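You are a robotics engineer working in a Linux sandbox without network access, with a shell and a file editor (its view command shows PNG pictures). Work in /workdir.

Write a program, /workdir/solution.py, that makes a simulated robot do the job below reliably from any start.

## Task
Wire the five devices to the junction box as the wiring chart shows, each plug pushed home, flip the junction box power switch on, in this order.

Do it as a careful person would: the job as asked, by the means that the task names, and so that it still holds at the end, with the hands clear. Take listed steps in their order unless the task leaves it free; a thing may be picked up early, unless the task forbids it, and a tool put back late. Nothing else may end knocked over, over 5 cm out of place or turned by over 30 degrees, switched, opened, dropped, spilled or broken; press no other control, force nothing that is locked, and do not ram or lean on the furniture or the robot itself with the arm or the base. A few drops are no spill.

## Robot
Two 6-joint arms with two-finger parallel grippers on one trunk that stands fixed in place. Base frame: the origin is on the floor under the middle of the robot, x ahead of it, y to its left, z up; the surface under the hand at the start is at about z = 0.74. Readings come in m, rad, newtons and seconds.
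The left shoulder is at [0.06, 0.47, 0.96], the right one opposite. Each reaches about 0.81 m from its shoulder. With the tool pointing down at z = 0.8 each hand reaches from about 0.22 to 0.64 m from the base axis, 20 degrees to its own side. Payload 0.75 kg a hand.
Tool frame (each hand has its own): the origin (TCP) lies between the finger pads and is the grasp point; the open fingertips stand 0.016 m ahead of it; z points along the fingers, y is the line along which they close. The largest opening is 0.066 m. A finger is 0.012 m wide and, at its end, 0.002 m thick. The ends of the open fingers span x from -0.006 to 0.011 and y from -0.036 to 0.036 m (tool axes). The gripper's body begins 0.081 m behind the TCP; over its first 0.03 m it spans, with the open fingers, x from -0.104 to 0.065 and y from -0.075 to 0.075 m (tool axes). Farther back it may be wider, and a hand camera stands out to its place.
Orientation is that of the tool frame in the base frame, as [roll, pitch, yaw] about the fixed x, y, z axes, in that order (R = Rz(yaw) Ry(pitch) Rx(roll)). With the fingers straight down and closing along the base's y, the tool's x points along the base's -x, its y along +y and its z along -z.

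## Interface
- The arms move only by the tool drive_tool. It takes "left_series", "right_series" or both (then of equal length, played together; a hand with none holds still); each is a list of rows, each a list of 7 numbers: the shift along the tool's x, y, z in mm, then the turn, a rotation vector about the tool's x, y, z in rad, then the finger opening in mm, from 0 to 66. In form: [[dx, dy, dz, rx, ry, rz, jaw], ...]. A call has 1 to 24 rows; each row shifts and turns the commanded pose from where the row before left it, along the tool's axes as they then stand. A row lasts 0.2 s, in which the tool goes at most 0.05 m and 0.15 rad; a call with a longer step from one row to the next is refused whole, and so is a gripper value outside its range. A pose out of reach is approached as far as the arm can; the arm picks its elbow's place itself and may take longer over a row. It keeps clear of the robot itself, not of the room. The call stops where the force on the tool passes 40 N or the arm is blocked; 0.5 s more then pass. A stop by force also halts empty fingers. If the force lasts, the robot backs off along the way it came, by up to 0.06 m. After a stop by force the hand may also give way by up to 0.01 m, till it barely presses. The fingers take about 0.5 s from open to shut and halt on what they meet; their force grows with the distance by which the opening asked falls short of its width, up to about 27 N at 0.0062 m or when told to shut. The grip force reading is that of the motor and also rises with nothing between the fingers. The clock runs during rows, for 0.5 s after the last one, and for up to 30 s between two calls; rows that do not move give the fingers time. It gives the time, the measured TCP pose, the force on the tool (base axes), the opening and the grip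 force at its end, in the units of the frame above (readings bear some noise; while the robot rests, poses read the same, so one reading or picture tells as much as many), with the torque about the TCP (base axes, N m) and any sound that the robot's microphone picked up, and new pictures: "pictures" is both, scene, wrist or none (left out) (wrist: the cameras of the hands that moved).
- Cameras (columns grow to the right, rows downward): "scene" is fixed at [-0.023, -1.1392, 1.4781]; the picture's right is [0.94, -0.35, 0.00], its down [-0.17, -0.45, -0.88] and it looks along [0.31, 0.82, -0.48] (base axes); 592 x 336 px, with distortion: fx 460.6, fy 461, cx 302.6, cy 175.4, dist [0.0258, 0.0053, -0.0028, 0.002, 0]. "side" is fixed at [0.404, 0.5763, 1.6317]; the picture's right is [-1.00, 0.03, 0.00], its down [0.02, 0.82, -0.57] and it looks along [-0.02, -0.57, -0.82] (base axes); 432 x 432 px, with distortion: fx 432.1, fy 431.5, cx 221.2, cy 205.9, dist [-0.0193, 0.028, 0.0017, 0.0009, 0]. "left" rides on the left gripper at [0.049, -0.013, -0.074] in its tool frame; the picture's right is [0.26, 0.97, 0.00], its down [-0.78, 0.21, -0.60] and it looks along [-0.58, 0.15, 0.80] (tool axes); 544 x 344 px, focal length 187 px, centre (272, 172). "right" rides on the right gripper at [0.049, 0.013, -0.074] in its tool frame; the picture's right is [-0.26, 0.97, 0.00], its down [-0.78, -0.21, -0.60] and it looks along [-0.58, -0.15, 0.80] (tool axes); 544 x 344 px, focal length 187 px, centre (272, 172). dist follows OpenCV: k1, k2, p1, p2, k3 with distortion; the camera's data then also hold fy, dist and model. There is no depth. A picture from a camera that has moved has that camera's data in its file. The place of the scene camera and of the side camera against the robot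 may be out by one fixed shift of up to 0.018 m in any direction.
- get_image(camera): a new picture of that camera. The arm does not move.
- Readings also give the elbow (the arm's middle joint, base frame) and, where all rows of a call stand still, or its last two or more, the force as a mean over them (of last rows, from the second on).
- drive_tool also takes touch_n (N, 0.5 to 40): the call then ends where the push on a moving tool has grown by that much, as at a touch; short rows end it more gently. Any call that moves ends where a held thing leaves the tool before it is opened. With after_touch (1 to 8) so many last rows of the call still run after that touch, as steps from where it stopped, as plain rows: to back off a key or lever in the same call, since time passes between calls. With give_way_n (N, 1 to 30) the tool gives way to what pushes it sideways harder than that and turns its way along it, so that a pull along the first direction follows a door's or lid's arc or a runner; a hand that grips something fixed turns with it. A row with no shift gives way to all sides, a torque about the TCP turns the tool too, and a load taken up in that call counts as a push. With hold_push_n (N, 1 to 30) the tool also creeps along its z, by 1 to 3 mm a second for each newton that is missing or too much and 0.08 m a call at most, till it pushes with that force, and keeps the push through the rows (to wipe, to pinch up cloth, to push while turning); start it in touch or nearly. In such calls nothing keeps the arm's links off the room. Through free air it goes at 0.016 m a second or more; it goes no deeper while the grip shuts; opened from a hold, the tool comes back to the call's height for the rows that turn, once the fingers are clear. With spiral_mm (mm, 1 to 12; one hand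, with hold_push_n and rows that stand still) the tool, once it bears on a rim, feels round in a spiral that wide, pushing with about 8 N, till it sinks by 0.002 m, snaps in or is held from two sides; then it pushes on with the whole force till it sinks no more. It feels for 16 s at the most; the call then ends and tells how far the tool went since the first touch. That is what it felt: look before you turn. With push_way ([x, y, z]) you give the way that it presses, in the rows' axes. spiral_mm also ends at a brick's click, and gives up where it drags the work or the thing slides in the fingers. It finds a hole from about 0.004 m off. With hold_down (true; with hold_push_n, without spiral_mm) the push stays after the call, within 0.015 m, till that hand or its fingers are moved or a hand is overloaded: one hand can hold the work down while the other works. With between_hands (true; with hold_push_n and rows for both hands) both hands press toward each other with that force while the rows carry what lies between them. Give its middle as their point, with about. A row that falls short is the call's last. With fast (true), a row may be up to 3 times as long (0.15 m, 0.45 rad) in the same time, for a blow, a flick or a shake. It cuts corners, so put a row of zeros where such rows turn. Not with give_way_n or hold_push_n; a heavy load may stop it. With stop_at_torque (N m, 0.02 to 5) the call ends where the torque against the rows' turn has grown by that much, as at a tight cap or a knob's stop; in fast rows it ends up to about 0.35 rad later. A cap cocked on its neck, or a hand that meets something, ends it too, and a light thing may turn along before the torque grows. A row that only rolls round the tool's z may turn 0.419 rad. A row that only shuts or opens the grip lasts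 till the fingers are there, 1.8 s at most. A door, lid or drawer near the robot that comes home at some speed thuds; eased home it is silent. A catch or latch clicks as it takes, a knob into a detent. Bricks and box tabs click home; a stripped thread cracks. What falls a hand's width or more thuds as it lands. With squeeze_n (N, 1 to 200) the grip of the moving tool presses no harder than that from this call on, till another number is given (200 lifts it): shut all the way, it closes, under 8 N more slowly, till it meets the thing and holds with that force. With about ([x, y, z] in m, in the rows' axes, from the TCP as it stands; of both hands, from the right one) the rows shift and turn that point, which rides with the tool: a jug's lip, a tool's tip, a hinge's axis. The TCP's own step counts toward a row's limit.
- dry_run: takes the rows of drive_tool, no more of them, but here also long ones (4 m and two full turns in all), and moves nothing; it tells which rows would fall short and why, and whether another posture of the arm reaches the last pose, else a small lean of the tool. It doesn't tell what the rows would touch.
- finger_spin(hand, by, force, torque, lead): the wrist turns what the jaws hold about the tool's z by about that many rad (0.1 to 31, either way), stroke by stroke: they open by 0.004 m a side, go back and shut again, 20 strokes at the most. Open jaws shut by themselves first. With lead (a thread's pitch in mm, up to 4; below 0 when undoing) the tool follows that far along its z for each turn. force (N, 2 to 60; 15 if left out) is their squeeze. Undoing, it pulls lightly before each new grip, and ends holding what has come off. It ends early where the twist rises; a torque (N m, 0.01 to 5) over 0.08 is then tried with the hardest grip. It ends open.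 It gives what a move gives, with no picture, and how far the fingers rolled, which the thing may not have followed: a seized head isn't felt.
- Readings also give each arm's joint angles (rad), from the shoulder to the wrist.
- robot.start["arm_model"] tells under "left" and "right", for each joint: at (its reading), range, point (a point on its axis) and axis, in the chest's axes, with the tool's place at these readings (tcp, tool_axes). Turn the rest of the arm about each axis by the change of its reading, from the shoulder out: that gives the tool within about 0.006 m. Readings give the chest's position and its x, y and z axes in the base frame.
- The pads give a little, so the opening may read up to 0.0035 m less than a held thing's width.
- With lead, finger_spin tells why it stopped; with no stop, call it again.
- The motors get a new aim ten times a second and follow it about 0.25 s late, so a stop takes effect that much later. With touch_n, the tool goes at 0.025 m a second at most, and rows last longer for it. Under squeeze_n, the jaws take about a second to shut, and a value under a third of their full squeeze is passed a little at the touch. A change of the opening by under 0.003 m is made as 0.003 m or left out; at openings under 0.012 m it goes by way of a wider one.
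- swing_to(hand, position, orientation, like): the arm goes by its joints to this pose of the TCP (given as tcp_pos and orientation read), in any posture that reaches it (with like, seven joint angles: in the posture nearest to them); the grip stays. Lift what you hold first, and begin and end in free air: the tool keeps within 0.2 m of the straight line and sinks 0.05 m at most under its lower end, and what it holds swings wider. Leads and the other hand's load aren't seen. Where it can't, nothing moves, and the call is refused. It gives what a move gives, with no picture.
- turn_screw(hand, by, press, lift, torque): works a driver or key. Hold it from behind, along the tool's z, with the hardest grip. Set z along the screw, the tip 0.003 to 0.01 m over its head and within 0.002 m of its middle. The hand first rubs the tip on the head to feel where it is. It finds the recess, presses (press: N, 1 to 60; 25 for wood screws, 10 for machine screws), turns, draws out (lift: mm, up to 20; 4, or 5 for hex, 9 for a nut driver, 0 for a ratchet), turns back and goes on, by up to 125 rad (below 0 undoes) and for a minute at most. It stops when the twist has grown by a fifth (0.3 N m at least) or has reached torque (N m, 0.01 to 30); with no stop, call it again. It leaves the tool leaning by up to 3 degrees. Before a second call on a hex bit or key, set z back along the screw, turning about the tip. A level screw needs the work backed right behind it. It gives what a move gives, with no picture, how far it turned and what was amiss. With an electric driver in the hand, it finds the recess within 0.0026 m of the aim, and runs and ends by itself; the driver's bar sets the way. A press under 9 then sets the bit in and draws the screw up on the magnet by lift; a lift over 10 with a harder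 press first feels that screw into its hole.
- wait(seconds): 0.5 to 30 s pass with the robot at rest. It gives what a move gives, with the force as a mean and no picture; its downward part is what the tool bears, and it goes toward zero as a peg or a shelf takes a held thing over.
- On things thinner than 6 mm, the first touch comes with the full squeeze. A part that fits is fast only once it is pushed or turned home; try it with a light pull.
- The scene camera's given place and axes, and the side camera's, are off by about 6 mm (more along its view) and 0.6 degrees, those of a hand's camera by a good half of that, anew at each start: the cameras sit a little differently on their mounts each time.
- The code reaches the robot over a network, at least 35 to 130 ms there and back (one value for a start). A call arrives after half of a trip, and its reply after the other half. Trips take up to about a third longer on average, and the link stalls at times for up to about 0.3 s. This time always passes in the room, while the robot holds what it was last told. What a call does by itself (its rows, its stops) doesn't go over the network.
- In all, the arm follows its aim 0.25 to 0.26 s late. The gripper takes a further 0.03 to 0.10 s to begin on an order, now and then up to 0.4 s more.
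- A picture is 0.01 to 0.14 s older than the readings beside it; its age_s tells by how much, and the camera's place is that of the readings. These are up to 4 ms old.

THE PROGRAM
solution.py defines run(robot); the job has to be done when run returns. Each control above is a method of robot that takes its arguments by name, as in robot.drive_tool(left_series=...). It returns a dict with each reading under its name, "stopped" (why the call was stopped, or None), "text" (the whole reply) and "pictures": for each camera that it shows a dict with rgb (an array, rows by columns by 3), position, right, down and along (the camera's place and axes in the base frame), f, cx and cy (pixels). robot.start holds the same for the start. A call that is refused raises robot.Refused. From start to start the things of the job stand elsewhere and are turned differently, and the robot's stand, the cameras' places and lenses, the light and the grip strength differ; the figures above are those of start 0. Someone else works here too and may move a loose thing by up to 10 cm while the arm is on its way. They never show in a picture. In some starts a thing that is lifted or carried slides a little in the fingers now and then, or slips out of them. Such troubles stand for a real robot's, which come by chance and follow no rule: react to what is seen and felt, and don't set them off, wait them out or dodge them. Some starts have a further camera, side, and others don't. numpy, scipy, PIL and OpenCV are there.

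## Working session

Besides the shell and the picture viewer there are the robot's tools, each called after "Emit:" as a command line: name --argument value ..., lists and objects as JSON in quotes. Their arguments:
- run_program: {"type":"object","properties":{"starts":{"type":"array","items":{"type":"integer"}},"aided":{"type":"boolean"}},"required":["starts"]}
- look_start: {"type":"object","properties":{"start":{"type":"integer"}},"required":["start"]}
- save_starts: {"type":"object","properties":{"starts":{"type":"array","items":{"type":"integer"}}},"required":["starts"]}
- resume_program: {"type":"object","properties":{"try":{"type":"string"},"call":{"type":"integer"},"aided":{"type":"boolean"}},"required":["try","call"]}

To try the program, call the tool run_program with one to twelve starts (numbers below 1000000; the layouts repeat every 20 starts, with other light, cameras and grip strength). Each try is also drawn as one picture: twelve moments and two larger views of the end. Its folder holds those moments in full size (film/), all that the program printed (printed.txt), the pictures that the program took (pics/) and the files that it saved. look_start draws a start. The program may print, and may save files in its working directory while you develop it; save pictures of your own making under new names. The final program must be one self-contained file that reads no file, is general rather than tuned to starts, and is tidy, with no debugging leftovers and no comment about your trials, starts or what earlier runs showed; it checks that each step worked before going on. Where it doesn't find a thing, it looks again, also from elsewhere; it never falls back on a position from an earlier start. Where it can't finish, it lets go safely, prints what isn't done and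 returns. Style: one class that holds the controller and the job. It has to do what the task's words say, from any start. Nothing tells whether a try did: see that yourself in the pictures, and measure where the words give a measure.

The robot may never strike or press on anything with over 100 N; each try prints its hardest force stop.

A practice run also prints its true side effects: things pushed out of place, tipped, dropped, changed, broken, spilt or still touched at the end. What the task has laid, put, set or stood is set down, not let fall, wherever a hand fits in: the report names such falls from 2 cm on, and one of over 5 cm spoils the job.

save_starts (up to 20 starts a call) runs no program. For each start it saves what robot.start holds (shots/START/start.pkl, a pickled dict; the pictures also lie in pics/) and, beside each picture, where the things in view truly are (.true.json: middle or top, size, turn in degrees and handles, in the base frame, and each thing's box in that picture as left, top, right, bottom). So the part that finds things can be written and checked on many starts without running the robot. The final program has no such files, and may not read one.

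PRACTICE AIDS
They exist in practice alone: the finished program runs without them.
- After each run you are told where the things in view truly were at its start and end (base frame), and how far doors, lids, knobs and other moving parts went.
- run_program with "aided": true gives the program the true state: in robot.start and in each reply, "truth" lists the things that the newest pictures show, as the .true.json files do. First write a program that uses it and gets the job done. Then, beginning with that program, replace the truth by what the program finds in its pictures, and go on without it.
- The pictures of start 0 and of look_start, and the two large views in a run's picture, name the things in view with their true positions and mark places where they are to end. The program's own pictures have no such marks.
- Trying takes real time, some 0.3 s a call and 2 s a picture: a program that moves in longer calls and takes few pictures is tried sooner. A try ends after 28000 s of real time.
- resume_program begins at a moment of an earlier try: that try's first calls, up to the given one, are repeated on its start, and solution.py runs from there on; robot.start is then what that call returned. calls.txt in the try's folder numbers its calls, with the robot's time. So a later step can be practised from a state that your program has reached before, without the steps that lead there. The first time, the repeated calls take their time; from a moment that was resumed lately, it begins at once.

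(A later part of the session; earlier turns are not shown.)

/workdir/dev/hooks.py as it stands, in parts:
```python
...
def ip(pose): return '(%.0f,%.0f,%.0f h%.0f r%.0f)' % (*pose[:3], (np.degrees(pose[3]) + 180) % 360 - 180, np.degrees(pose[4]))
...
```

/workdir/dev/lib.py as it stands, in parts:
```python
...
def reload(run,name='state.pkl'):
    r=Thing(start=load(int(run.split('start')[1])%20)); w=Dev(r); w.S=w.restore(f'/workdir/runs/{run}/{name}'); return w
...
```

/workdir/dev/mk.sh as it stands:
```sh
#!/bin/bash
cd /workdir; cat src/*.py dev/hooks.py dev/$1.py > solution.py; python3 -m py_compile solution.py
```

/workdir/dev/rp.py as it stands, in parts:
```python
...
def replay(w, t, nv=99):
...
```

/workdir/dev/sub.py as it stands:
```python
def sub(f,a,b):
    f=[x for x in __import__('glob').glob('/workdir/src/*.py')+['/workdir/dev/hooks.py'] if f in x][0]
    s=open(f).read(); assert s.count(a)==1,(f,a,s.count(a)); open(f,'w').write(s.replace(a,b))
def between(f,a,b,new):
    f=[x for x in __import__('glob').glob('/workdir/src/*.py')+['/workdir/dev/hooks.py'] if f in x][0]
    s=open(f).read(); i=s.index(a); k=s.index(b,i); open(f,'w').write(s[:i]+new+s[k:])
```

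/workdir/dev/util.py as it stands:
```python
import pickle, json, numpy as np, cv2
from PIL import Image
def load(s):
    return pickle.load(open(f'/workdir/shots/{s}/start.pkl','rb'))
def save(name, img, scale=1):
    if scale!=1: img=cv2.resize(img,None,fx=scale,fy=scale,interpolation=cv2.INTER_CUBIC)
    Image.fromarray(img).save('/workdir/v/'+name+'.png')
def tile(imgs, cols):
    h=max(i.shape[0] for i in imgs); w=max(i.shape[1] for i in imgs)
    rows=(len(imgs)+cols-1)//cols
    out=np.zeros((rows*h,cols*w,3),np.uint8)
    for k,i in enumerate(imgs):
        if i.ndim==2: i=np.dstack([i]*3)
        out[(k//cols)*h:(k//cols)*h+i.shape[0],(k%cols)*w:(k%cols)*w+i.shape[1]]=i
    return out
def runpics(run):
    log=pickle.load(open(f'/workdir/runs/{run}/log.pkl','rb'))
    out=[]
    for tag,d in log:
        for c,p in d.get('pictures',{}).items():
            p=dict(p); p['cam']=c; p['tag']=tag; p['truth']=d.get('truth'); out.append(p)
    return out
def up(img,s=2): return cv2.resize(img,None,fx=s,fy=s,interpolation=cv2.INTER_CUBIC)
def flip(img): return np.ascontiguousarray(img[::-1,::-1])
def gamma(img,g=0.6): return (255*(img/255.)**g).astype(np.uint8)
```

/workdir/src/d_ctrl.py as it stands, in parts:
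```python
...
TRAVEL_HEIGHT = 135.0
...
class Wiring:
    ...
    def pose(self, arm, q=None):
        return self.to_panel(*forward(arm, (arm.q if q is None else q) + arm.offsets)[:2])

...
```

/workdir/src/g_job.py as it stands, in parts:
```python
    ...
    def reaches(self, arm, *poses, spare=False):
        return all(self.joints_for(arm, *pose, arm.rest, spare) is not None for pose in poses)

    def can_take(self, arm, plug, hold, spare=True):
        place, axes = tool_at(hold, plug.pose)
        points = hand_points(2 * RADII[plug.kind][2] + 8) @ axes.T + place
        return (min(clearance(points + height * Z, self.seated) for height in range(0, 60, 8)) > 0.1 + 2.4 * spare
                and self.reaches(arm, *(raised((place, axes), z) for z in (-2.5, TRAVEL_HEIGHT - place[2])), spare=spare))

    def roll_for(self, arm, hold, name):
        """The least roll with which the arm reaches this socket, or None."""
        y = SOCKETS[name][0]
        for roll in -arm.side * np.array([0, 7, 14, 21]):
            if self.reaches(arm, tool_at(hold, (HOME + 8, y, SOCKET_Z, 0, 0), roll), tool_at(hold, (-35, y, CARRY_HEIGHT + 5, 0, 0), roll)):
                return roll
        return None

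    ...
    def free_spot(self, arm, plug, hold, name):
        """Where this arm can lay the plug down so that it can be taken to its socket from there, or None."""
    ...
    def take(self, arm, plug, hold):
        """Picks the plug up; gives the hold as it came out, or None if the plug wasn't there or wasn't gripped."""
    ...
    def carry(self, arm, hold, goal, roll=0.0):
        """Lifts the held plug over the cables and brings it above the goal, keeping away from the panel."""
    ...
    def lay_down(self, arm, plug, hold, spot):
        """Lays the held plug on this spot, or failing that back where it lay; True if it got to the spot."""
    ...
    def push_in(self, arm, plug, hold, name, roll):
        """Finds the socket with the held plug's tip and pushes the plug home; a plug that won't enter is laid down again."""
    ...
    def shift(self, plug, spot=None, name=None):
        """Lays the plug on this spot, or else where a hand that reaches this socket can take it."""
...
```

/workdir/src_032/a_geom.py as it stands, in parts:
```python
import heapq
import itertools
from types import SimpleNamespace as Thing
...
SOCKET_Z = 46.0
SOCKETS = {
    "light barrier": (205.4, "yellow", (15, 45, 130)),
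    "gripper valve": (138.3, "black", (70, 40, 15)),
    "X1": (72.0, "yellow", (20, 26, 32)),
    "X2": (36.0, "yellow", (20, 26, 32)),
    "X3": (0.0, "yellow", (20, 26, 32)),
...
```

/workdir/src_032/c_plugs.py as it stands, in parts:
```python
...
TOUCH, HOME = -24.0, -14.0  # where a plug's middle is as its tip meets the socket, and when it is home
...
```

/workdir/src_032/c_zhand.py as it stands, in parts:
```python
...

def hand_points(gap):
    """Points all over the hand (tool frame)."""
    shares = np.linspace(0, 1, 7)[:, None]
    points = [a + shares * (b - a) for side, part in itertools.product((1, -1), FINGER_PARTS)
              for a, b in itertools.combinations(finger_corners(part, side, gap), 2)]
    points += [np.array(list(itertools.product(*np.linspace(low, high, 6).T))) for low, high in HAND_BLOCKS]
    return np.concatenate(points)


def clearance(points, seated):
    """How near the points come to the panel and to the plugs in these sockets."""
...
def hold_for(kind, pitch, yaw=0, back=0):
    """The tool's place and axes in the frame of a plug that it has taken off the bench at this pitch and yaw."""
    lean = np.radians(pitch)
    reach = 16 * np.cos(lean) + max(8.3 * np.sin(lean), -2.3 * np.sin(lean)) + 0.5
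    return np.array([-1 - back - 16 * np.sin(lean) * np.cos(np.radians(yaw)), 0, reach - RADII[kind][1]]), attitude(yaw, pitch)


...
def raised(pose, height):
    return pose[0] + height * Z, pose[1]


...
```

View /workdir/runs/036_start70/film.png

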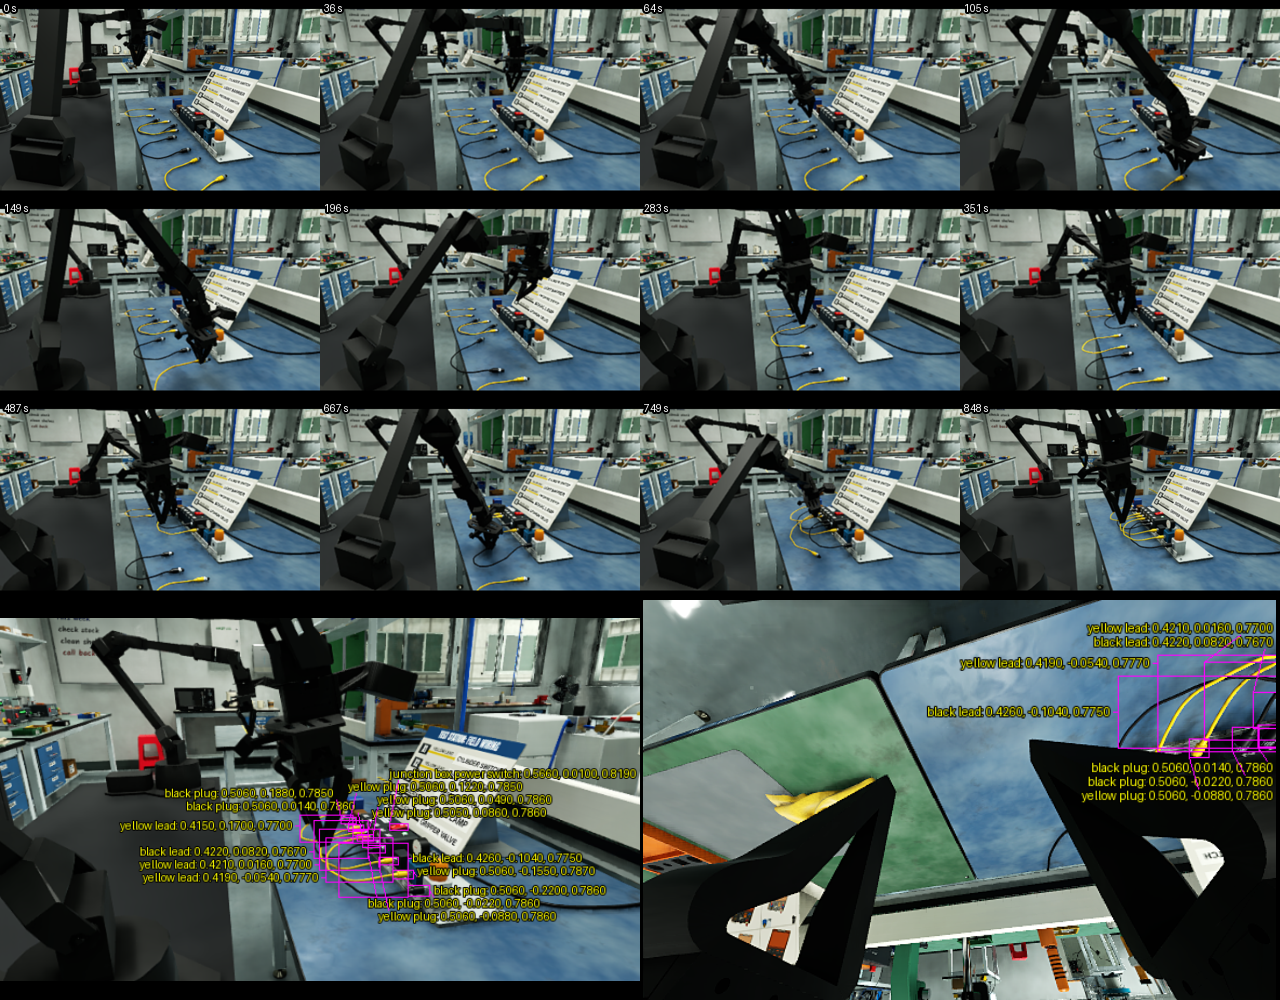

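```bash
cd /workdir/runs; awk '$1>=545 && $1<=770' 036_start60/log.txt | cut -c1-190 | tr -s ' '; echo; awk '$1>=595 && $1<=790' 036_start64/log.txt | cut -c1-190 | tr -s ' '; echo; awk '$1>=60 && $1<=230' 036_start69/log.txt | cut -c1-260 | tr -s ' '
```

```text
 549 #409 push n2 t-1.1 4:1.0/1 8:3.3 13:4.4 18:8.0 16:9.6 SNAP
 563 #421 survey 4 views ['y (-69,-428,7 h-0 r0) (-72,-314,7 h1 r0) 0.73'] min 0.82
 563 #421 CONNECT X3 (-72,-314,7 h1 r0)
 563 #421 STAGE (-72,-314,7 h1 r0)
 582 #429 take right 10 [-3.2 0. 11.7] tcp [ -74.7 -310.6 27.5] gap 12.0 F [ 1.6 0.4 -1.4]
 582 #429 LAY (-140,-265,7 h-30 r0)
 596 #439 survey 2 views ['y (-104,-392,7 h-5 r0) (-133,-263,7 h1 r0) 0.86'] min 0.84
 596 #439 CONNECT X3 (-133,-263,7 h1 r0)
 596 #439 STAGE (-133,-263,7 h1 r0)
 608 #446 take right 10 [-3.3 0. 11.8] tcp [-138.3 -260.8 18.8] gap 12.0 F [-4.5 -2.1 9.9]
 608 #446 LAY (-170,-190,7 h0 r0)
 621 #456 survey 2 views ['y (-124,-367,7 h-15 r0) (-168,-190,7 h18 r0) 0.90'] min 0.83
 621 #456 CONNECT X3 (-168,-190,7 h18 r0)
 621 #456 STAGE (-168,-190,7 h18 r0)
 632 #463 take right 10 [-3.6 0. 12.1] tcp [-172.8 -189.6 19.1] gap 12.0 F [-4.9 -3.7 11. ]
 632 #463 LAY (-170,-145,7 h0 r0)
 645 #473 survey 2 views ['y (-141,-342,7 h-24 r0) (-167,-145,7 h17 r0) 0.89'] min 0.85
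 645 #473 CONNECT pressure switch (-141,-342,7 h-24 r0)
 645 #473 STAGE (-141,-342,7 h-24 r0)
 661 #480 take right 10 [-4.1 0. 11.4] tcp [-143.8 -336.6 18.4] gap 12.0 F [-10. 1.2 21.4]
 661 #480 LAY (-95,-325,7 h-30 r0)
 673 #490 survey 2 views ['y (-98,-324,7 h-8 r0) (-166,-147,7 h29 r0) 0.86'] min 0.85
 673 #490 CONNECT pressure switch (-98,-324,7 h-8 r0)
 673 #490 STAGE (-98,-324,7 h-8 r0)
 688 #497 take right 10 [-2.6 0. 11.6] tcp [ -99.6 -321.5 18.6] gap 12.0 F [-4.3 -1.2 10.5]
 688 #497 LAY (-95,-280,7 h-30 r0)
 702 #507 survey 2 views ['y (-97,-280,7 h7 r0) (-164,-141,7 h23 r0) 0.87'] min 0.83
 702 #507 CONNECT pressure switch (-97,-280,7 h7 r0)
 702 #507 STAGE (-97,-280,7 h7 r0)
 717 #515 take right 10 [-2.9 0. 11.7] tcp [-115.2 -278.9 25.1] gap 12.0 F [ 1.5 0.3 -1.2]
 717 #515 LAY (-170,-190,7 h0 r0)
 746 #535 seats 4 views; lost set() proud {}
 746 #535 survey 6 views ['y (-171,-188,7 h3 r0) (-166,-131,7 h-18 r0) 0.60'] min 0.85
 746 #535 CONNECT pressure switch (-171,-188,7 h3 r0)
 755 #542 take right 20 [-6. 0. 12.4] tcp [-176.7 -186.1 19.4] gap 12.2 F [-7.5 -6.2 15.7]

 597 #436 push n2 t-1.5 4:0.8 8:1.7 13:3.2 18:4.3 22:7.1 16:8.3 SNAP
 609 #446 survey 3 views ['y (37,305,7 h24 r0) (-10,410,7 h26 r0) 0.82'] min 0.83
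 609 #446 CONNECT X2 (37,305,7 h24 r0)
 609 #446 STAGE (37,305,7 h24 r0)
 622 #453 take left -12 [ 2.5 0. 10. ] tcp [ 41.4 304.1 17. ] gap 12.0 F [-4.7 1. 8.7]
 622 #453 LAY (-80,320,7 h30 r0)
 635 #463 survey 2 views ['y (-75,318,7 h7 r0) (-31,403,7 h-5 r0) 0.81'] min 0.84
 635 #463 CONNECT X2 (-75,318,7 h7 r0)
 635 #463 STAGE (-75,318,7 h7 r0)
 652 #470 take left 10 [-2.7 0. 11.5] tcp [-76.9 314.5 18.5] gap 12.0 F [-4.8 0.1 11.7]
 652 #470 LAY (-80,230,7 h0 r0)
 663 #480 survey 2 views ['y (-77,230,7 h-16 r0) (-36,395,7 h13 r0) 0.76'] min 0.83
 663 #480 CONNECT X2 (-77,230,7 h-16 r0)
 663 #480 STAGE (-77,230,7 h-16 r0)
 674 #487 take left 10 [-3.9 0. 11.5] tcp [-81. 228.9 18.5] gap 12.0 F [-7.9 3.2 16.3]
 674 #487 LAY (-125,200,7 h0 r0)
 686 #497 survey 2 views ['y (-122,198,7 h-26 r0) (-68,367,7 h6 r0) 0.79'] min 0.82
 686 #497 CONNECT X2 (-122,198,7 h-26 r0)
 686 #497 STAGE (-122,198,7 h-26 r0)
 696 #504 take left 10 [-3.5 0. 11.4] tcp [-123.2 201.9 18.4] gap 12.0 F [-6.1 6. 16.6]
 696 #504 LAY (-125,155,7 h0 r0)
 710 #514 survey 2 views ['y (-123,154,7 h-22 r0) (-87,343,7 h18 r0) 0.76'] min 0.79
 710 #514 CONNECT light barrier (-87,343,7 h18 r0)
 710 #514 STAGE (-87,343,7 h18 r0)
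 725 #521 take left 10 [-2.5 0. 11.4] tcp [-86.5 338.8 18.4] gap 12.0 F [-5.8 0.7 16. ]
 725 #521 LAY (-80,305,7 h30 r0)
 739 #531 survey 2 views ['y (-122,152,7 h-15 r0) (-81,305,7 h6 r0) 0.80'] min 0.84
 739 #531 CONNECT light barrier (-81,305,7 h6 r0)
 739 #531 STAGE (-81,305,7 h6 r0)
 752 #538 take left 10 [-4.8 0. 11. ] tcp [-84.4 302.2 18. ] gap 12.0 F [-9. 1.2 18. ]
 752 #538 LAY (-80,230,7 h0 r0)
 764 #548 survey 2 views ['y (-122,148,7 h-4 r0) (-81,231,7 h-15 r0) 0.77'] min 0.80
 764 #548 CONNECT X2 (-122,148,7 h-4 r0)
 774 #555 take left 20 [-4.7 0. 12.1] tcp [-125.7 146.4 19.1] gap 12.0 F [-4.2 4.7 10.1]
 790 #569 push n4 t0.1 4:1.1 8:2.9 13:4.0 18:6.3 22:8.0 16:8.2 SNAP

 78 #55 take right 0 [-1.5 0. 8.8] tcp [-128.7 -219.6 17. ] gap 14.8 F [-3.9 -3.1 10.5]
 78 #55 LAY (-100,-490,8 h0 r0)
 104 #71 survey 4 views ['y (-61,-300,7 h19 r0) (-49,-185,7 h14 r0) 0.87', 'y (-78,-70,7 h2 r0) (-80,46,7 h0 r0) 0.75', 'y (-81,262,7 h-27 r0) (-27,365,7 h-27 r0) 0.76', 'b (-99,-496,8 h-16 r0) (-198,-235,8 h78 r0) 0.76', 'b (-106,-8,8 h-22 r0) (-63,101,8 h-2
 104 #71 CLEAR (-198,-235,8 h78 r0)
 123 #78 take right 0 [-0.7 0. 11.4] tcp [-197.9 -239.6 19.6] gap 15.1 F [-6.8 -8.4 25.8]
 123 #78 LAY (-100,-390,8 h0 r0)
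 149 #96 seats 0 views; lost set() proud {}
 149 #96 survey 5 views ['y (-52,-300,7 h17 r0) (-50,-186,7 h13 r0) 0.66', 'y (-76,-68,7 h2 r0) (-78,47,7 h2 r0) 0.73', 'y (-81,262,7 h-27 r0) (-27,363,7 h-27 r0) 0.80', 'b (-99,-491,8 h-3 r0) (-99,-390,8 h-2 r0) 0.67', 'b (-105,-6,8 h-19 r0) (-63,102,8 h-21 
 149 #96 CLEAR (-52,-300,7 h17 r0)
 167 #99 take right 30 None tcp [ -61.3 -304.6 113.6] gap 0.0 F [0.1 0.6 0.9]
 167 #99 FAILED shift
 181 #110 seats 0 views; lost set() proud {}
 181 #110 survey 5 views ['y (-53,-301,7 h16 r0) (-50,-185,7 h14 r0) 0.73', 'y (-79,-70,7 h3 r0) (-80,47,7 h2 r0) 0.68', 'y (-81,263,7 h-26 r0) (-26,365,7 h-27 r0) 0.73', 'b (-101,-493,8 h-4 r0) (-101,-390,8 h-3 r0) 0.73', 'b (-107,-8,8 h-23 r0) (-63,102,8 h-
 181 #110 CLEAR (-53,-301,7 h16 r0)
 196 #113 take right 20 None tcp [ -59. -302.1 114.4] gap 0.0 F [0.2 0.6 0.7]
 196 #113 FAILED shift
 208 #124 seats 0 views; lost set() proud {}
 208 #124 survey 5 views ['y (-52,-301,7 h18 r0) (-49,-186,7 h12 r0) 0.68', 'y (-76,-67,7 h1 r0) (-78,48,7 h3 r0) 0.70', 'y (-81,262,7 h-28 r0) (-27,365,7 h-26 r0) 0.82', 'b (-99,-492,8 h-3 r0) (-99,-390,8 h-1 r0) 0.69', 'b (-105,-6,8 h-22 r0) (-63,102,8 h-21
 208 #124 CLEAR (-52,-301,7 h18 r0)
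 230 #132 take right 10 [-3. 0. 11.7] tcp [ -56.3 -300.4 18.7] gap 12.2 F [-3.3 -1.7 9.3]
 230 #132 LAY (-160,-330,7 h0 r0)
```

```bash
cd /workdir/dev; python3 - <<'E'
from sub import *
between('g_job','    def direct_ways(','    def free_spot(','''    def ways_in(self, name):
        """The arms, holds and rolls with which a plug can be put into this socket, each with its cost."""
        ways = []
        for arm, pitch, back in itertools.product(self.arms, (20, 27, 34, 42, 15), (0, 5)):
            hold = hold_for(SOCKETS[name][1], pitch, back=back)
            roll = self.roll_for(arm, hold, name)
            if roll is not None:
                ways.append(Thing(arm=arm, hold=hold, roll=roll, cost=abs(roll) + abs(pitch - 20) + 2 * back))
        return ways

    def direct_ways(self, plug, name):
        """The ways in which one hand takes this plug and puts it in, the best first."""
        leftward = (SOCKETS[name][0] + plug.pose[1] + 2 * self.origin[1]) / 100
        ways = sorted(self.ways_in(name), key=lambda way: way.cost - way.arm.side * leftward)
        return (way for way in ways if self.can_take(way.arm, plug, way.hold))

''')
between('g_job','        for spot in spots[np.argsort(cost)','    # ------------------------------------------------------------ handling','''        ways, least, best = self.ways_in(name), np.inf, None
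        for spot, price in sorted(zip(spots, cost), key=lambda pair: pair[1]):
            if price >= least:
                break
            if self.can_take(arm, Thing(kind=plug.kind, pose=spot), hold):
                for extra, leeway in ((50, (0, 15, 0, 0.3, 0)), (0, (0, 20, 0, 0.6, 0))):  # the cable turns a plug that is let go
                    landings = Thing(kind=plug.kind, pose=spot + leeway), Thing(kind=plug.kind, pose=spot - leeway)
                    if not all(any(self.can_take(way.arm, landing, way.hold) for way in ways) for landing in landings):
                        break
                    if price + extra < least:
                        least, best = price + extra, spot
        return best

''')
between('g_job','        arm, hold, roll = way\n','    def shift(','''        hold = self.take(way.arm, plug, way.hold)
        if hold is None:
            return False
        if self.carry(way.arm, hold, (TOUCH - 15, SOCKETS[name][0], SOCKET_Z, 0, 0), way.roll):
            return self.push_in(way.arm, plug, hold, name, way.roll)
        self.lay_down(way.arm, plug, hold, self.free_spot(way.arm, plug, hold, name))
        return False

''')
E
cat rp.py | head -40; cat lib.py | head -40
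```

```text
from lib import *
# replay perception+plan: rp.py run t_end_of_survey [nviews]
def replay(w, t, nv=99):
    k=max(v.n for v in w.all if v.t<=t+0.6 and v.tag=='survey'); ids=[]
    while w.all[k].tag in('survey','check_seats') and len(ids)<18:
        if w.all[k].tag=='survey': ids.insert(0,k)
        k-=1
    V=[w.all[k] for k in ids[:nv]]; w.seated=set(V[0].seated)
    for v in V:
        v.tone=tone(v.rgb); v.maps=colour_maps(v,w.hidden(v))
        for name in w.seated: paint_out(v,seated_plug(name),(0,0,0,0))
        v.soft=cv2.GaussianBlur(v.maps,(0,0),0.6)
    plugs=sorted(find_plugs(V),key=lambda p:-p.score); print(len(V),'views',[p.kind[0]+ip(p.pose)+'%.2f'%p.score for p in plugs]); L=[]
    for kind in KINDS:
        e=w.empty_sockets(kind); begun=[seated_plug(n) for n in w.seated if SOCKETS[n][1]==kind and PARTNER[n] not in w.seated]
        f=[p for p in plugs if p.kind==kind]
        L+=pair_up(V,begun+f[:e+1],(e-len(begun))//2)
    w.views,w.leads=V,L
    return V,L
def show(w,V,L,name='rp'):
    pts=np.stack(np.meshgrid(np.arange(560,-560,-1.),np.arange(60,-300,-1.),[2.5]),-1)[:,:,0][...,[1,0,2]]
    c=colours_at(V,pts); im=(c@np.array([[90,140,200],[255,230,0],[0,0,0],[255,255,255]])+(1-c.sum(-1,keepdims=True))*np.array([120,60,60])).clip(0,255).astype(np.uint8).copy()
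    for i,l in enumerate(L):
        if l.path is not None:
            for p in l.path: cv2.circle(im,(int(560-p[1]),int(60-p[0])),1,(255,0,0),-1)
        for p in l.plugs: cv2.putText(im,str(i),(int(560-p.pose[1])+8,int(60-p.pose[0])),0,0.5,(255,0,255),1)
    return im
if __name__=='__main__':
    w=reload(sys.argv[1]); [setattr(a,'rest',a.at.copy()) for a in w.arms]; ims=[]
    for t in sys.argv[2].split(','):
        V,L=replay(w,float(t),int(sys.argv[3]) if len(sys.argv)>3 else 99); ims.append(show(w,V,L))
        print([('%s %s %s %.2f'%(l.kind[0],l.plugs[0].socket or ip(l.plugs[0].pose),ip(l.plugs[1].pose),l.fit)) for l in L])
        if len(L)*2==10-len(w.seated):
            above={(i,k) for (i,a),(k,b) in itertools.permutations(enumerate(L),2) if lies_on(V,a,b)}; lanes=[w.lanes_for(l) for l in L]
            n,goal=plan_work(L,above,set(CHART)-w.seated,lanes); print('above',above,'plan',n,goal if isinstance(goal,str) else goal.middle,[[int(t.middle) for _,t in l] for l in lanes][n])
    save('rp',np.vstack(ims))
from util import *
import glob
exec(''.join(open(f).read() for f in sorted(glob.glob('/workdir/src/*.py')))+open('/workdir/dev/hooks.py').read())
def reload(run,name='state.pkl'):
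    r=Thing(start=load(int(run.split('start')[1])%20)); w=Dev(r); w.S=w.restore(f'/workdir/runs/{run}/{name}'); return w
def layout(s):
    T=json.load(open(f'/workdir/shots/{s}/pics/000_scene.true.json'))
    import os
    best=None
    for cam in ('side','scene','left','right'):
        f=f'/workdir/shots/{s}/pics/000_{cam}.true.json'
        if os.path.exists(f):
            T=json.load(open(f)); T=T['things'] if isinstance(T,dict) else T
            if best is None or len(T)>len(best): best=T
    return best
def survey_run(s):
    run=('016' if s<30 else '017')+'_start%d'%s
    w=reload(run); n,T=pickle.load(open(f'/workdir/runs/{run}/truth.pkl','rb'))
    T=layout(s%20); sw=[t for t in T if 'switch' in t['name']][0]; O=1000*np.array(sw['pivot'])-[46,-40,79]
    P=[(t['name'][0],1000*np.array(t['centre'])-O,(t['yaw']+90+180)%360-180) for t in T if 'plug' in t['name']]
    return w,w.all[n:],P
```

```bash
cd /workdir/dev; cat > fs.py <<'E'
from rp import *
import time
for run,t,pose,name,k in (('036_start60',563,(-72,-314,7,0.02,0),'X3',1),('036_start60',645,(-141,-342,7,-0.4,0),'pressure switch',1),('036_start64',635,(-75,318,7,0.1,0),'X2',0),('036_start64',710,(-87,343,7,0.3,0),'light barrier',0)):
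    w=reload(run); [setattr(a,'rest',a.at.copy()) for a in w.arms]; V,L=replay(w,t); t0=time.time()
    p=Thing(kind='yellow',pose=np.array(pose,float)); s=w.free_spot(w.arms[k],p,hold_for('yellow',10),name); print(name,ip(s),'%.1fs'%(time.time()-t0))
    ways=w.ways_in(name); print([(x.arm.hand[0],int(x.cost)) for x in ways])
    if name in('X3','X2'):
      for x in (-80,-125,-170):
        print(x,' '.join('%d'%sum(any(w.can_take(y.arm,Thing(kind='yellow',pose=np.array([x,yy,7,h,0.])),y.hold) for y in ways) for h in np.radians([-45,-30,-15,0,15,30,45])) for yy in range(420,-421,-40)))
E
python3 fs.py
```

```text
4 views ['y(-69,-428,7 h-0 r0)0.82', 'y(-72,-314,7 h1 r0)0.82']
X3 (-155,-235,7 h-30 r0) 16.7s
[('l', 14), ('l', 17), ('l', 14), ('l', 24), ('l', 14), ('l', 24), ('l', 22), ('l', 32), ('l', 19), ('l', 29), ('r', 0), ('r', 10), ('r', 7), ('r', 17), ('r', 14), ('r', 24), ('r', 22), ('r', 32), ('r', 5), ('r', 15)]
-80 2 3 4 5 7 7 7 7 7 7 7 7 7 7 7 7 6 5 4 3 3 2
-125 2 3 3 4 5 7 7 7 7 7 7 7 7 7 7 5 4 3 3 2 1 2
-170 2 2 3 4 5 6 7 7 7 7 7 7 7 7 6 5 4 3 2 2 1 0
2 views ['y(-141,-342,7 h-24 r0)0.87', 'y(-167,-145,7 h17 r0)0.85']
pressure switch (-155,-235,7 h-30 r0) 12.7s
[('r', 0), ('r', 10), ('r', 7), ('r', 17), ('r', 14), ('r', 24), ('r', 22), ('r', 32), ('r', 5), ('r', 15)]
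2 views ['y(-31,403,7 h-5 r0)0.84', 'y(-75,318,7 h7 r0)0.84']
X2 (-80,275,7 h30 r0) 6.1s
[('l', 0), ('l', 10), ('l', 7), ('l', 17), ('l', 14), ('l', 24), ('l', 22), ('l', 32), ('l', 5), ('l', 15), ('r', 28), ('r', 38), ('r', 35), ('r', 45), ('r', 43), ('r', 46)]
-80 2 3 3 3 4 6 7 7 7 7 7 7 7 7 7 6 4 3 2 2 1 1
-125 2 1 2 2 3 4 5 7 7 7 7 7 7 7 6 5 3 3 2 1 1 0
-170 0 1 1 2 3 4 4 5 7 7 7 7 7 7 5 4 3 3 2 1 1 0
2 views ['y(-87,343,7 h18 r0)0.83', 'y(-123,154,7 h-22 r0)0.79']
light barrier (-80,215,7 h0 r0) 5.9s
[('l', 0), ('l', 10), ('l', 7), ('l', 17), ('l', 14), ('l', 24), ('l', 22), ('l', 32), ('l', 5), ('l', 15)]
```

```bash
cd /workdir/dev; python3 - <<'E'
from sub import *
between('g_job','                for extra, leeway in','                    if not all(any(','''                settled = spot * (1, 1, 1, 0.3, 1)  # the cable turns a plug that is let go
                for extra, leeway in ((100, (0, 10, 0, -0.1, 0)), (50, (0, 10, 0, -0.3, 0)), (0, (0, 10, 0, -0.5, 0))):
                    landings = Thing(kind=plug.kind, pose=settled + leeway), Thing(kind=plug.kind, pose=settled - leeway)
''')
E
sed -i 's/; print(\[(x.arm.hand.*$//; /^    if name in(/,$d' fs.py; python3 fs.py | grep -v views
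```

```text
X3 (-170,-130,7 h0 r0) 30.7s
pressure switch (-155,-190,7 h-60 r0) 44.7s
X2 (-95,155,7 h0 r0) 20.8s
light barrier (-80,185,7 h0 r0) 15.5s
```

```bash
cd /workdir/dev; python3 - <<'E'
from sub import *
sub('a_geom','import heapq\n','import functools\nimport heapq\n')
sub('c_zhand','def hand_points(gap):','@functools.lru_cache\ndef hand_points(gap):')
sub('g_job','''        return (min(clearance(points + height * Z, self.seated) for height in range(0, 60, 8)) > 0.1 + 2.4 * spare
                and self.reaches(arm, *(raised((place, axes), z) for z in (-2.5, TRAVEL_HEIGHT - place[2])), spare=spare))''',
'''        return (self.reaches(arm, *(raised((place, axes), z) for z in (-2.5, TRAVEL_HEIGHT - place[2])), spare=spare)
                and all(clearance(points + height * Z, self.seated) > 0.1 + 2.4 * spare for height in range(0, 60, 8)))''')
E
python3 fs.py | grep -v views
```

```text
X3 (-170,-130,7 h0 r0) 3.7s
pressure switch (-155,-190,7 h-60 r0) 11.2s
X2 (-95,155,7 h0 r0) 3.6s
light barrier (-80,185,7 h0 r0) 3.3s
```

```bash
cd /workdir/dev; ./mk.sh e15
```

```text
(no output)
```

Emit:
run_program --starts '[74,76,78,79,80,84]'

```text
start 74: the program ran to its end; ended at 689 s after 515 calls; force stops 0; side effects: none; picture: runs/037_start74/film.png
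truly, at the start (base frame, m): yellow lead middle [0.254, 0.329, 0.743]; yellow plug middle [0.353, 0.382, 0.747], turned -93.0 degrees; yellow plug middle [0.348, 0.266, 0.747], turned -93.0 degrees; black lead middle [0.262, -0.085, 0.745]; black plug middle [0.358, -0.027, 0.748], turned -90.0 degrees; black plug middle [0.359, -0.144, 0.748], turned -90.0 degrees; yellow lead middle [0.3, -0.294, 0.743]; yellow plug middle [0.363, -0.2, 0.747], turned -65.0 degrees; yellow plug middle [0.412, -0.305, 0.747], turned -65.0 degrees; black lead middle [0.279, 0.214, 0.743]; black plug middle [0.397, 0.219, 0.748], turned -124.0 degrees; black plug middle [0.333, 0.122, 0.748], turned -124.0 degrees; yellow lead middle [0.314, 0.001, 0.743]; yellow plug middle [0.413, 0.054, 0.747], turned -93.0 degrees; yellow plug middle [0.408, -0.062, 0.747], turned -92.0 degrees; junction box power switch middle [0.516, -0.04, 0.819], turned to -7.0 degrees (shut -7.0, open 7.0)
truly, at the end (base frame, m): yellow lead middle [0.365, 0.12, 0.77]; yellow plug middle [0.456, 0.205, 0.786], turned -90.0 degrees; yellow plug middle [0.456, 0.036, 0.786], turned -90.0 degrees; black lead middle [0.377, -0.154, 0.774]; black plug middle [0.456, -0.036, 0.786], turned -89.0 degrees; black plug middle [0.456, -0.27, 0.786], turned -90.0 degrees; yellow lead middle [0.369, -0.102, 0.777]; yellow plug middle [0.456, 0.0, 0.786], turned -89.0 degrees; yellow plug middle [0.456, -0.205, 0.787], turned -90.0 degrees; black lead middle [0.372, 0.026, 0.772]; black plug middle [0.456, 0.138, 0.786], turned -90.0 degrees; black plug middle [0.455, -0.072, 0.787], turned -90.0 degrees; yellow lead middle [0.372, -0.033, 0.769]; yellow plug middle [0.456, 0.072, 0.786], turned -89.0 degrees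; yellow plug middle [0.456, -0.138, 0.786], turned -90.0 degrees; junction box power switch middle [0.516, -0.04, 0.819], turned to 7.0 degrees (shut -7.0, open 7.0)
truly, parts that move: junction box power switch turns from -7 (shut) to 7 (open) degrees: -7 at the start, -7 to 7 on the way, 7 at the end
All five devices are wired and the power is on.

start 76: the program ran to its end; ended at 682 s after 505 calls; force stops 0; side effects: none; picture: runs/037_start76/film.png
truly, at the start (base frame, m): yellow lead middle [0.349, 0.232, 0.743]; yellow plug middle [0.406, 0.329, 0.747], turned -63.0 degrees; yellow plug middle [0.462, 0.227, 0.747], turned -61.0 degrees; black lead middle [0.315, -0.201, 0.743]; black plug middle [0.425, -0.177, 0.748], turned -109.0 degrees; black plug middle [0.388, -0.287, 0.748], turned -109.0 degrees; yellow lead middle [0.393, -0.44, 0.743]; yellow plug middle [0.461, -0.35, 0.747], turned -68.0 degrees; yellow plug middle [0.505, -0.457, 0.747], turned -68.0 degrees; black lead middle [0.339, 0.125, 0.745]; black plug middle [0.442, 0.169, 0.748], turned -96.0 degrees; black plug middle [0.429, 0.053, 0.748], turned -101.0 degrees; yellow lead middle [0.327, -0.013, 0.743]; yellow plug middle [0.439, -0.006, 0.747], turned -117.0 degrees; yellow plug middle [0.386, -0.109, 0.747], turned -117.0 degrees; junction box power switch middle [0.566, -0.09, 0.819], turned to -7.0 degrees (shut -7.0, open 7.0)
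truly, at the end (base frame, m): yellow lead middle [0.415, 0.07, 0.77]; yellow plug middle [0.506, 0.155, 0.786], turned -90.0 degrees; yellow plug middle [0.506, -0.014, 0.785], turned -90.0 degrees; black lead middle [0.427, -0.203, 0.771]; black plug middle [0.506, -0.086, 0.787], turned -89.0 degrees; black plug middle [0.506, -0.32, 0.786], turned -90.0 degrees; yellow lead middle [0.42, -0.154, 0.775]; yellow plug middle [0.506, -0.05, 0.786], turned -89.0 degrees; yellow plug middle [0.506, -0.256, 0.786], turned -88.0 degrees; black lead middle [0.421, -0.016, 0.771]; black plug middle [0.505, 0.088, 0.785], turned -91.0 degrees; black plug middle [0.506, -0.122, 0.786], turned -90.0 degrees; yellow lead middle [0.423, -0.083, 0.765]; yellow plug middle [0.506, 0.022, 0.785], turned -89.0 degrees; yellow plug middle [0.506, -0.188, 0.786], turned -90.0 degrees; junction box power switch middle [0.566, -0.09, 0.819], turned to 7.0 degrees (shut -7.0, open 7.0)
truly, parts that move: junction box power switch turns from -7 (shut) to 7 (open) degrees: -7 at the start, -7 to 7 on the way, 7 at the end
All five devices are wired and the power is on.

start 78: the program ran to its end; ended at 759 s after 551 calls; force stops 0; side effects: none; picture: runs/037_start78/film.png
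truly, at the start (base frame, m): yellow lead middle [0.278, 0.264, 0.744]; yellow plug middle [0.36, 0.342, 0.747], turned -78.0 degrees; yellow plug middle [0.384, 0.228, 0.747], turned -76.0 degrees; black lead middle [0.289, -0.116, 0.743]; black plug middle [0.376, -0.045, 0.748], turned -82.0 degrees; black plug middle [0.393, -0.16, 0.748], turned -82.0 degrees; yellow lead middle [0.327, -0.312, 0.743]; yellow plug middle [0.411, -0.237, 0.747], turned -79.0 degrees; yellow plug middle [0.433, -0.351, 0.747], turned -79.0 degrees; black lead middle [0.288, 0.162, 0.746]; black plug middle [0.399, 0.174, 0.748], turned -117.0 degrees; black plug middle [0.343, 0.052, 0.748], turned -127.0 degrees; yellow lead middle [0.276, 0.061, 0.743]; yellow plug middle [0.364, 0.132, 0.747], turned -84.0 degrees; yellow plug middle [0.38, 0.012, 0.747], turned -84.0 degrees; junction box power switch middle [0.516, 0.01, 0.819], turned to -7.0 degrees (shut -7.0, open 7.0)
truly, at the end (base frame, m): yellow lead middle [0.377, 0.153, 0.772]; yellow plug middle [0.456, 0.255, 0.786], turned 89.0 degrees; yellow plug middle [0.456, 0.086, 0.786], turned 90.0 degrees; black lead middle [0.377, -0.103, 0.771]; black plug middle [0.456, 0.014, 0.786], turned -89.0 degrees; black plug middle [0.455, -0.22, 0.786], turned -90.0 degrees; yellow lead middle [0.37, -0.052, 0.773]; yellow plug middle [0.456, 0.05, 0.786], turned -90.0 degrees; yellow plug middle [0.456, -0.155, 0.786], turned -91.0 degrees; black lead middle [0.37, 0.083, 0.777]; black plug middle [0.456, 0.188, 0.786], turned -89.0 degrees; black plug middle [0.456, -0.022, 0.786], turned -91.0 degrees; yellow lead middle [0.371, 0.017, 0.772]; yellow plug middle [0.456, 0.122, 0.786], turned -90.0 degrees; yellow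 plug middle [0.456, -0.088, 0.786], turned -90.0 degrees; junction box power switch middle [0.516, 0.01, 0.819], turned to 7.0 degrees (shut -7.0, open 7.0)
truly, parts that move: junction box power switch turns from -7 (shut) to 7 (open) degrees: -7 at the start, -7 to 7 on the way, 7 at the end
All five devices are wired and the power is on.

start 79: the program ran to its end; ended at 994 s after 711 calls; force stops 0; side effects: none; picture: runs/037_start79/film.png
truly, at the start (base frame, m): yellow lead middle [0.335, 0.471, 0.743]; yellow plug middle [0.426, 0.538, 0.747], turned -85.0 degrees; yellow plug middle [0.437, 0.423, 0.747], turned -84.0 degrees; black lead middle [0.376, 0.147, 0.744]; black plug middle [0.486, 0.106, 0.748], turned -137.0 degrees; black plug middle [0.399, 0.049, 0.748], turned -129.0 degrees; yellow lead middle [0.382, -0.22, 0.743]; yellow plug middle [0.441, -0.124, 0.747], turned -63.0 degrees; yellow plug middle [0.495, -0.227, 0.747], turned -62.0 degrees; black lead middle [0.294, 0.229, 0.744]; black plug middle [0.408, 0.266, 0.748], turned -98.0 degrees; black plug middle [0.368, 0.141, 0.749], turned -109.0 degrees; yellow lead middle [0.365, 0.15, 0.743]; yellow plug middle [0.463, 0.208, 0.747], turned -90.0 degrees; yellow plug middle [0.462, 0.092, 0.747], turned -90.0 degrees; junction box power switch middle [0.566, 0.11, 0.819], turned to -7.0 degrees (shut -7.0, open 7.0)
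truly, at the end (base frame, m): yellow lead middle [0.415, 0.271, 0.77]; yellow plug middle [0.505, 0.355, 0.786], turned -91.0 degrees; yellow plug middle [0.506, 0.186, 0.786], turned -90.0 degrees; black lead middle [0.427, -0.003, 0.772]; black plug middle [0.506, 0.114, 0.786], turned -90.0 degrees; black plug middle [0.506, -0.12, 0.786], turned -90.0 degrees; yellow lead middle [0.419, 0.048, 0.774]; yellow plug middle [0.506, 0.15, 0.785], turned -90.0 degrees; yellow plug middle [0.506, -0.055, 0.786], turned -91.0 degrees; black lead middle [0.421, 0.183, 0.77]; black plug middle [0.506, 0.288, 0.786], turned -90.0 degrees; black plug middle [0.504, 0.078, 0.785], turned -90.0 degrees; yellow lead middle [0.422, 0.117, 0.767]; yellow plug middle [0.505, 0.222, 0.786], turned -89.0 degrees; yellow plug middle [0.506, 0.012, 0.786], turned -91.0 degrees; junction box power switch middle [0.566, 0.11, 0.819], turned to 7.0 degrees (shut -7.0, open 7.0)
truly, parts that move: junction box power switch turns from -7 (shut) to 7 (open) degrees: -7 at the start, -7 to 7 on the way, 7 at the end
All five devices are wired and the power is on.

start 80: the program ran to its end; ended at 2587 s after 1808 calls; force stops 1, the hardest at 40 N; side effects: none; picture: runs/037_start80/film.png
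truly, at the start (base frame, m): yellow lead middle [0.315, 0.275, 0.743]; yellow plug middle [0.381, 0.366, 0.747], turned -67.0 degrees; yellow plug middle [0.426, 0.26, 0.747], turned -67.0 degrees; black lead middle [0.304, -0.065, 0.745]; black plug middle [0.415, -0.05, 0.748], turned -113.0 degrees; black plug middle [0.375, -0.151, 0.748], turned -110.0 degrees; yellow lead middle [0.304, -0.424, 0.743]; yellow plug middle [0.399, -0.363, 0.747], turned -88.0 degrees; yellow plug middle [0.402, -0.479, 0.747], turned -88.0 degrees; black lead middle [0.239, 0.057, 0.744]; black plug middle [0.348, 0.089, 0.748], turned -106.0 degrees; black plug middle [0.317, -0.026, 0.749], turned -105.0 degrees; yellow lead middle [0.297, -0.05, 0.743]; yellow plug middle [0.382, 0.02, 0.747], turned -83.0 degrees; yellow plug middle [0.404, -0.095, 0.747], turned -84.0 degrees; junction box power switch middle [0.516, -0.09, 0.819], turned to -7.0 degrees (shut -7.0, open 7.0)
truly, at the end (base frame, m): yellow lead middle [0.358, 0.076, 0.765]; yellow plug middle [0.456, 0.155, 0.786], turned -90.0 degrees; yellow plug middle [0.439, -0.032, 0.747], turned -112.0 degrees; black lead middle [0.377, -0.205, 0.767]; black plug middle [0.456, -0.086, 0.785], turned -89.0 degrees; black plug middle [0.455, -0.319, 0.785], turned -92.0 degrees; yellow lead middle [0.376, -0.151, 0.764]; yellow plug middle [0.456, -0.05, 0.786], turned -90.0 degrees; yellow plug middle [0.456, -0.254, 0.786], turned -92.0 degrees; black lead middle [0.38, -0.003, 0.767]; black plug middle [0.456, 0.088, 0.786], turned -89.0 degrees; black plug middle [0.455, -0.121, 0.786], turned -93.0 degrees; yellow lead middle [0.381, -0.066, 0.764]; yellow plug middle [0.456, 0.022, 0.785], turned -89.0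 degrees; yellow plug middle [0.456, -0.187, 0.786], turned -59.0 degrees; junction box power switch middle [0.516, -0.09, 0.819], turned to -7.0 degrees (shut -7.0, open 7.0)
truly, parts that move: junction box power switch turns from -7 (shut) to 7 (open) degrees: -7 at the start, -7 to -7 on the way, -7 at the end
Not done: no plug is home in X2, so the power is left off.

start 84: the program ran to its end; ended at 827 s after 630 calls; force stops 0; side effects: none; picture: runs/037_start84/film.png
truly, at the start (base frame, m): yellow lead middle [0.398, 0.369, 0.743]; yellow plug middle [0.462, 0.461, 0.747], turned -66.0 degrees; yellow plug middle [0.51, 0.356, 0.747], turned -66.0 degrees; black lead middle [0.269, -0.047, 0.744]; black plug middle [0.348, 0.034, 0.749], turned -75.0 degrees; black plug middle [0.378, -0.08, 0.748], turned -76.0 degrees; yellow lead middle [0.258, -0.191, 0.743]; yellow plug middle [0.349, -0.124, 0.747], turned -85.0 degrees; yellow plug middle [0.36, -0.239, 0.747], turned -84.0 degrees; black lead middle [0.27, 0.163, 0.744]; black plug middle [0.381, 0.188, 0.748], turned -108.0 degrees; black plug middle [0.344, 0.078, 0.749], turned -109.0 degrees; yellow lead middle [0.324, 0.055, 0.743]; yellow plug middle [0.422, 0.112, 0.747], turned -91.0 degrees; yellow plug middle [0.42, -0.004, 0.747], turned -91.0 degrees; junction box power switch middle [0.516, 0.01, 0.819], turned to -7.0 degrees (shut -7.0, open 7.0)
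truly, at the end (base frame, m): yellow lead middle [0.365, 0.171, 0.771]; yellow plug middle [0.456, 0.255, 0.786], turned -90.0 degrees; yellow plug middle [0.456, 0.086, 0.786], turned -90.0 degrees; black lead middle [0.377, -0.103, 0.772]; black plug middle [0.456, 0.014, 0.786], turned -89.0 degrees; black plug middle [0.455, -0.22, 0.786], turned -90.0 degrees; yellow lead middle [0.37, -0.052, 0.774]; yellow plug middle [0.456, 0.05, 0.786], turned -90.0 degrees; yellow plug middle [0.456, -0.155, 0.786], turned -90.0 degrees; black lead middle [0.371, 0.082, 0.771]; black plug middle [0.456, 0.188, 0.785], turned -91.0 degrees; black plug middle [0.456, -0.022, 0.786], turned -90.0 degrees; yellow lead middle [0.373, 0.016, 0.768]; yellow plug middle [0.456, 0.122, 0.786], turned -90.0 degrees; yellow plug middle [0.456, -0.088, 0.786], turned -90.0 degrees; junction box power switch middle [0.516, 0.01, 0.819], turned to 7.0 degrees (shut -7.0, open 7.0)
truly, parts that move: junction box power switch turns from -7 (shut) to 7 (open) degrees: -7 at the start, -7 to 7 on the way, 7 at the end
All five devices are wired and the power is on.
```

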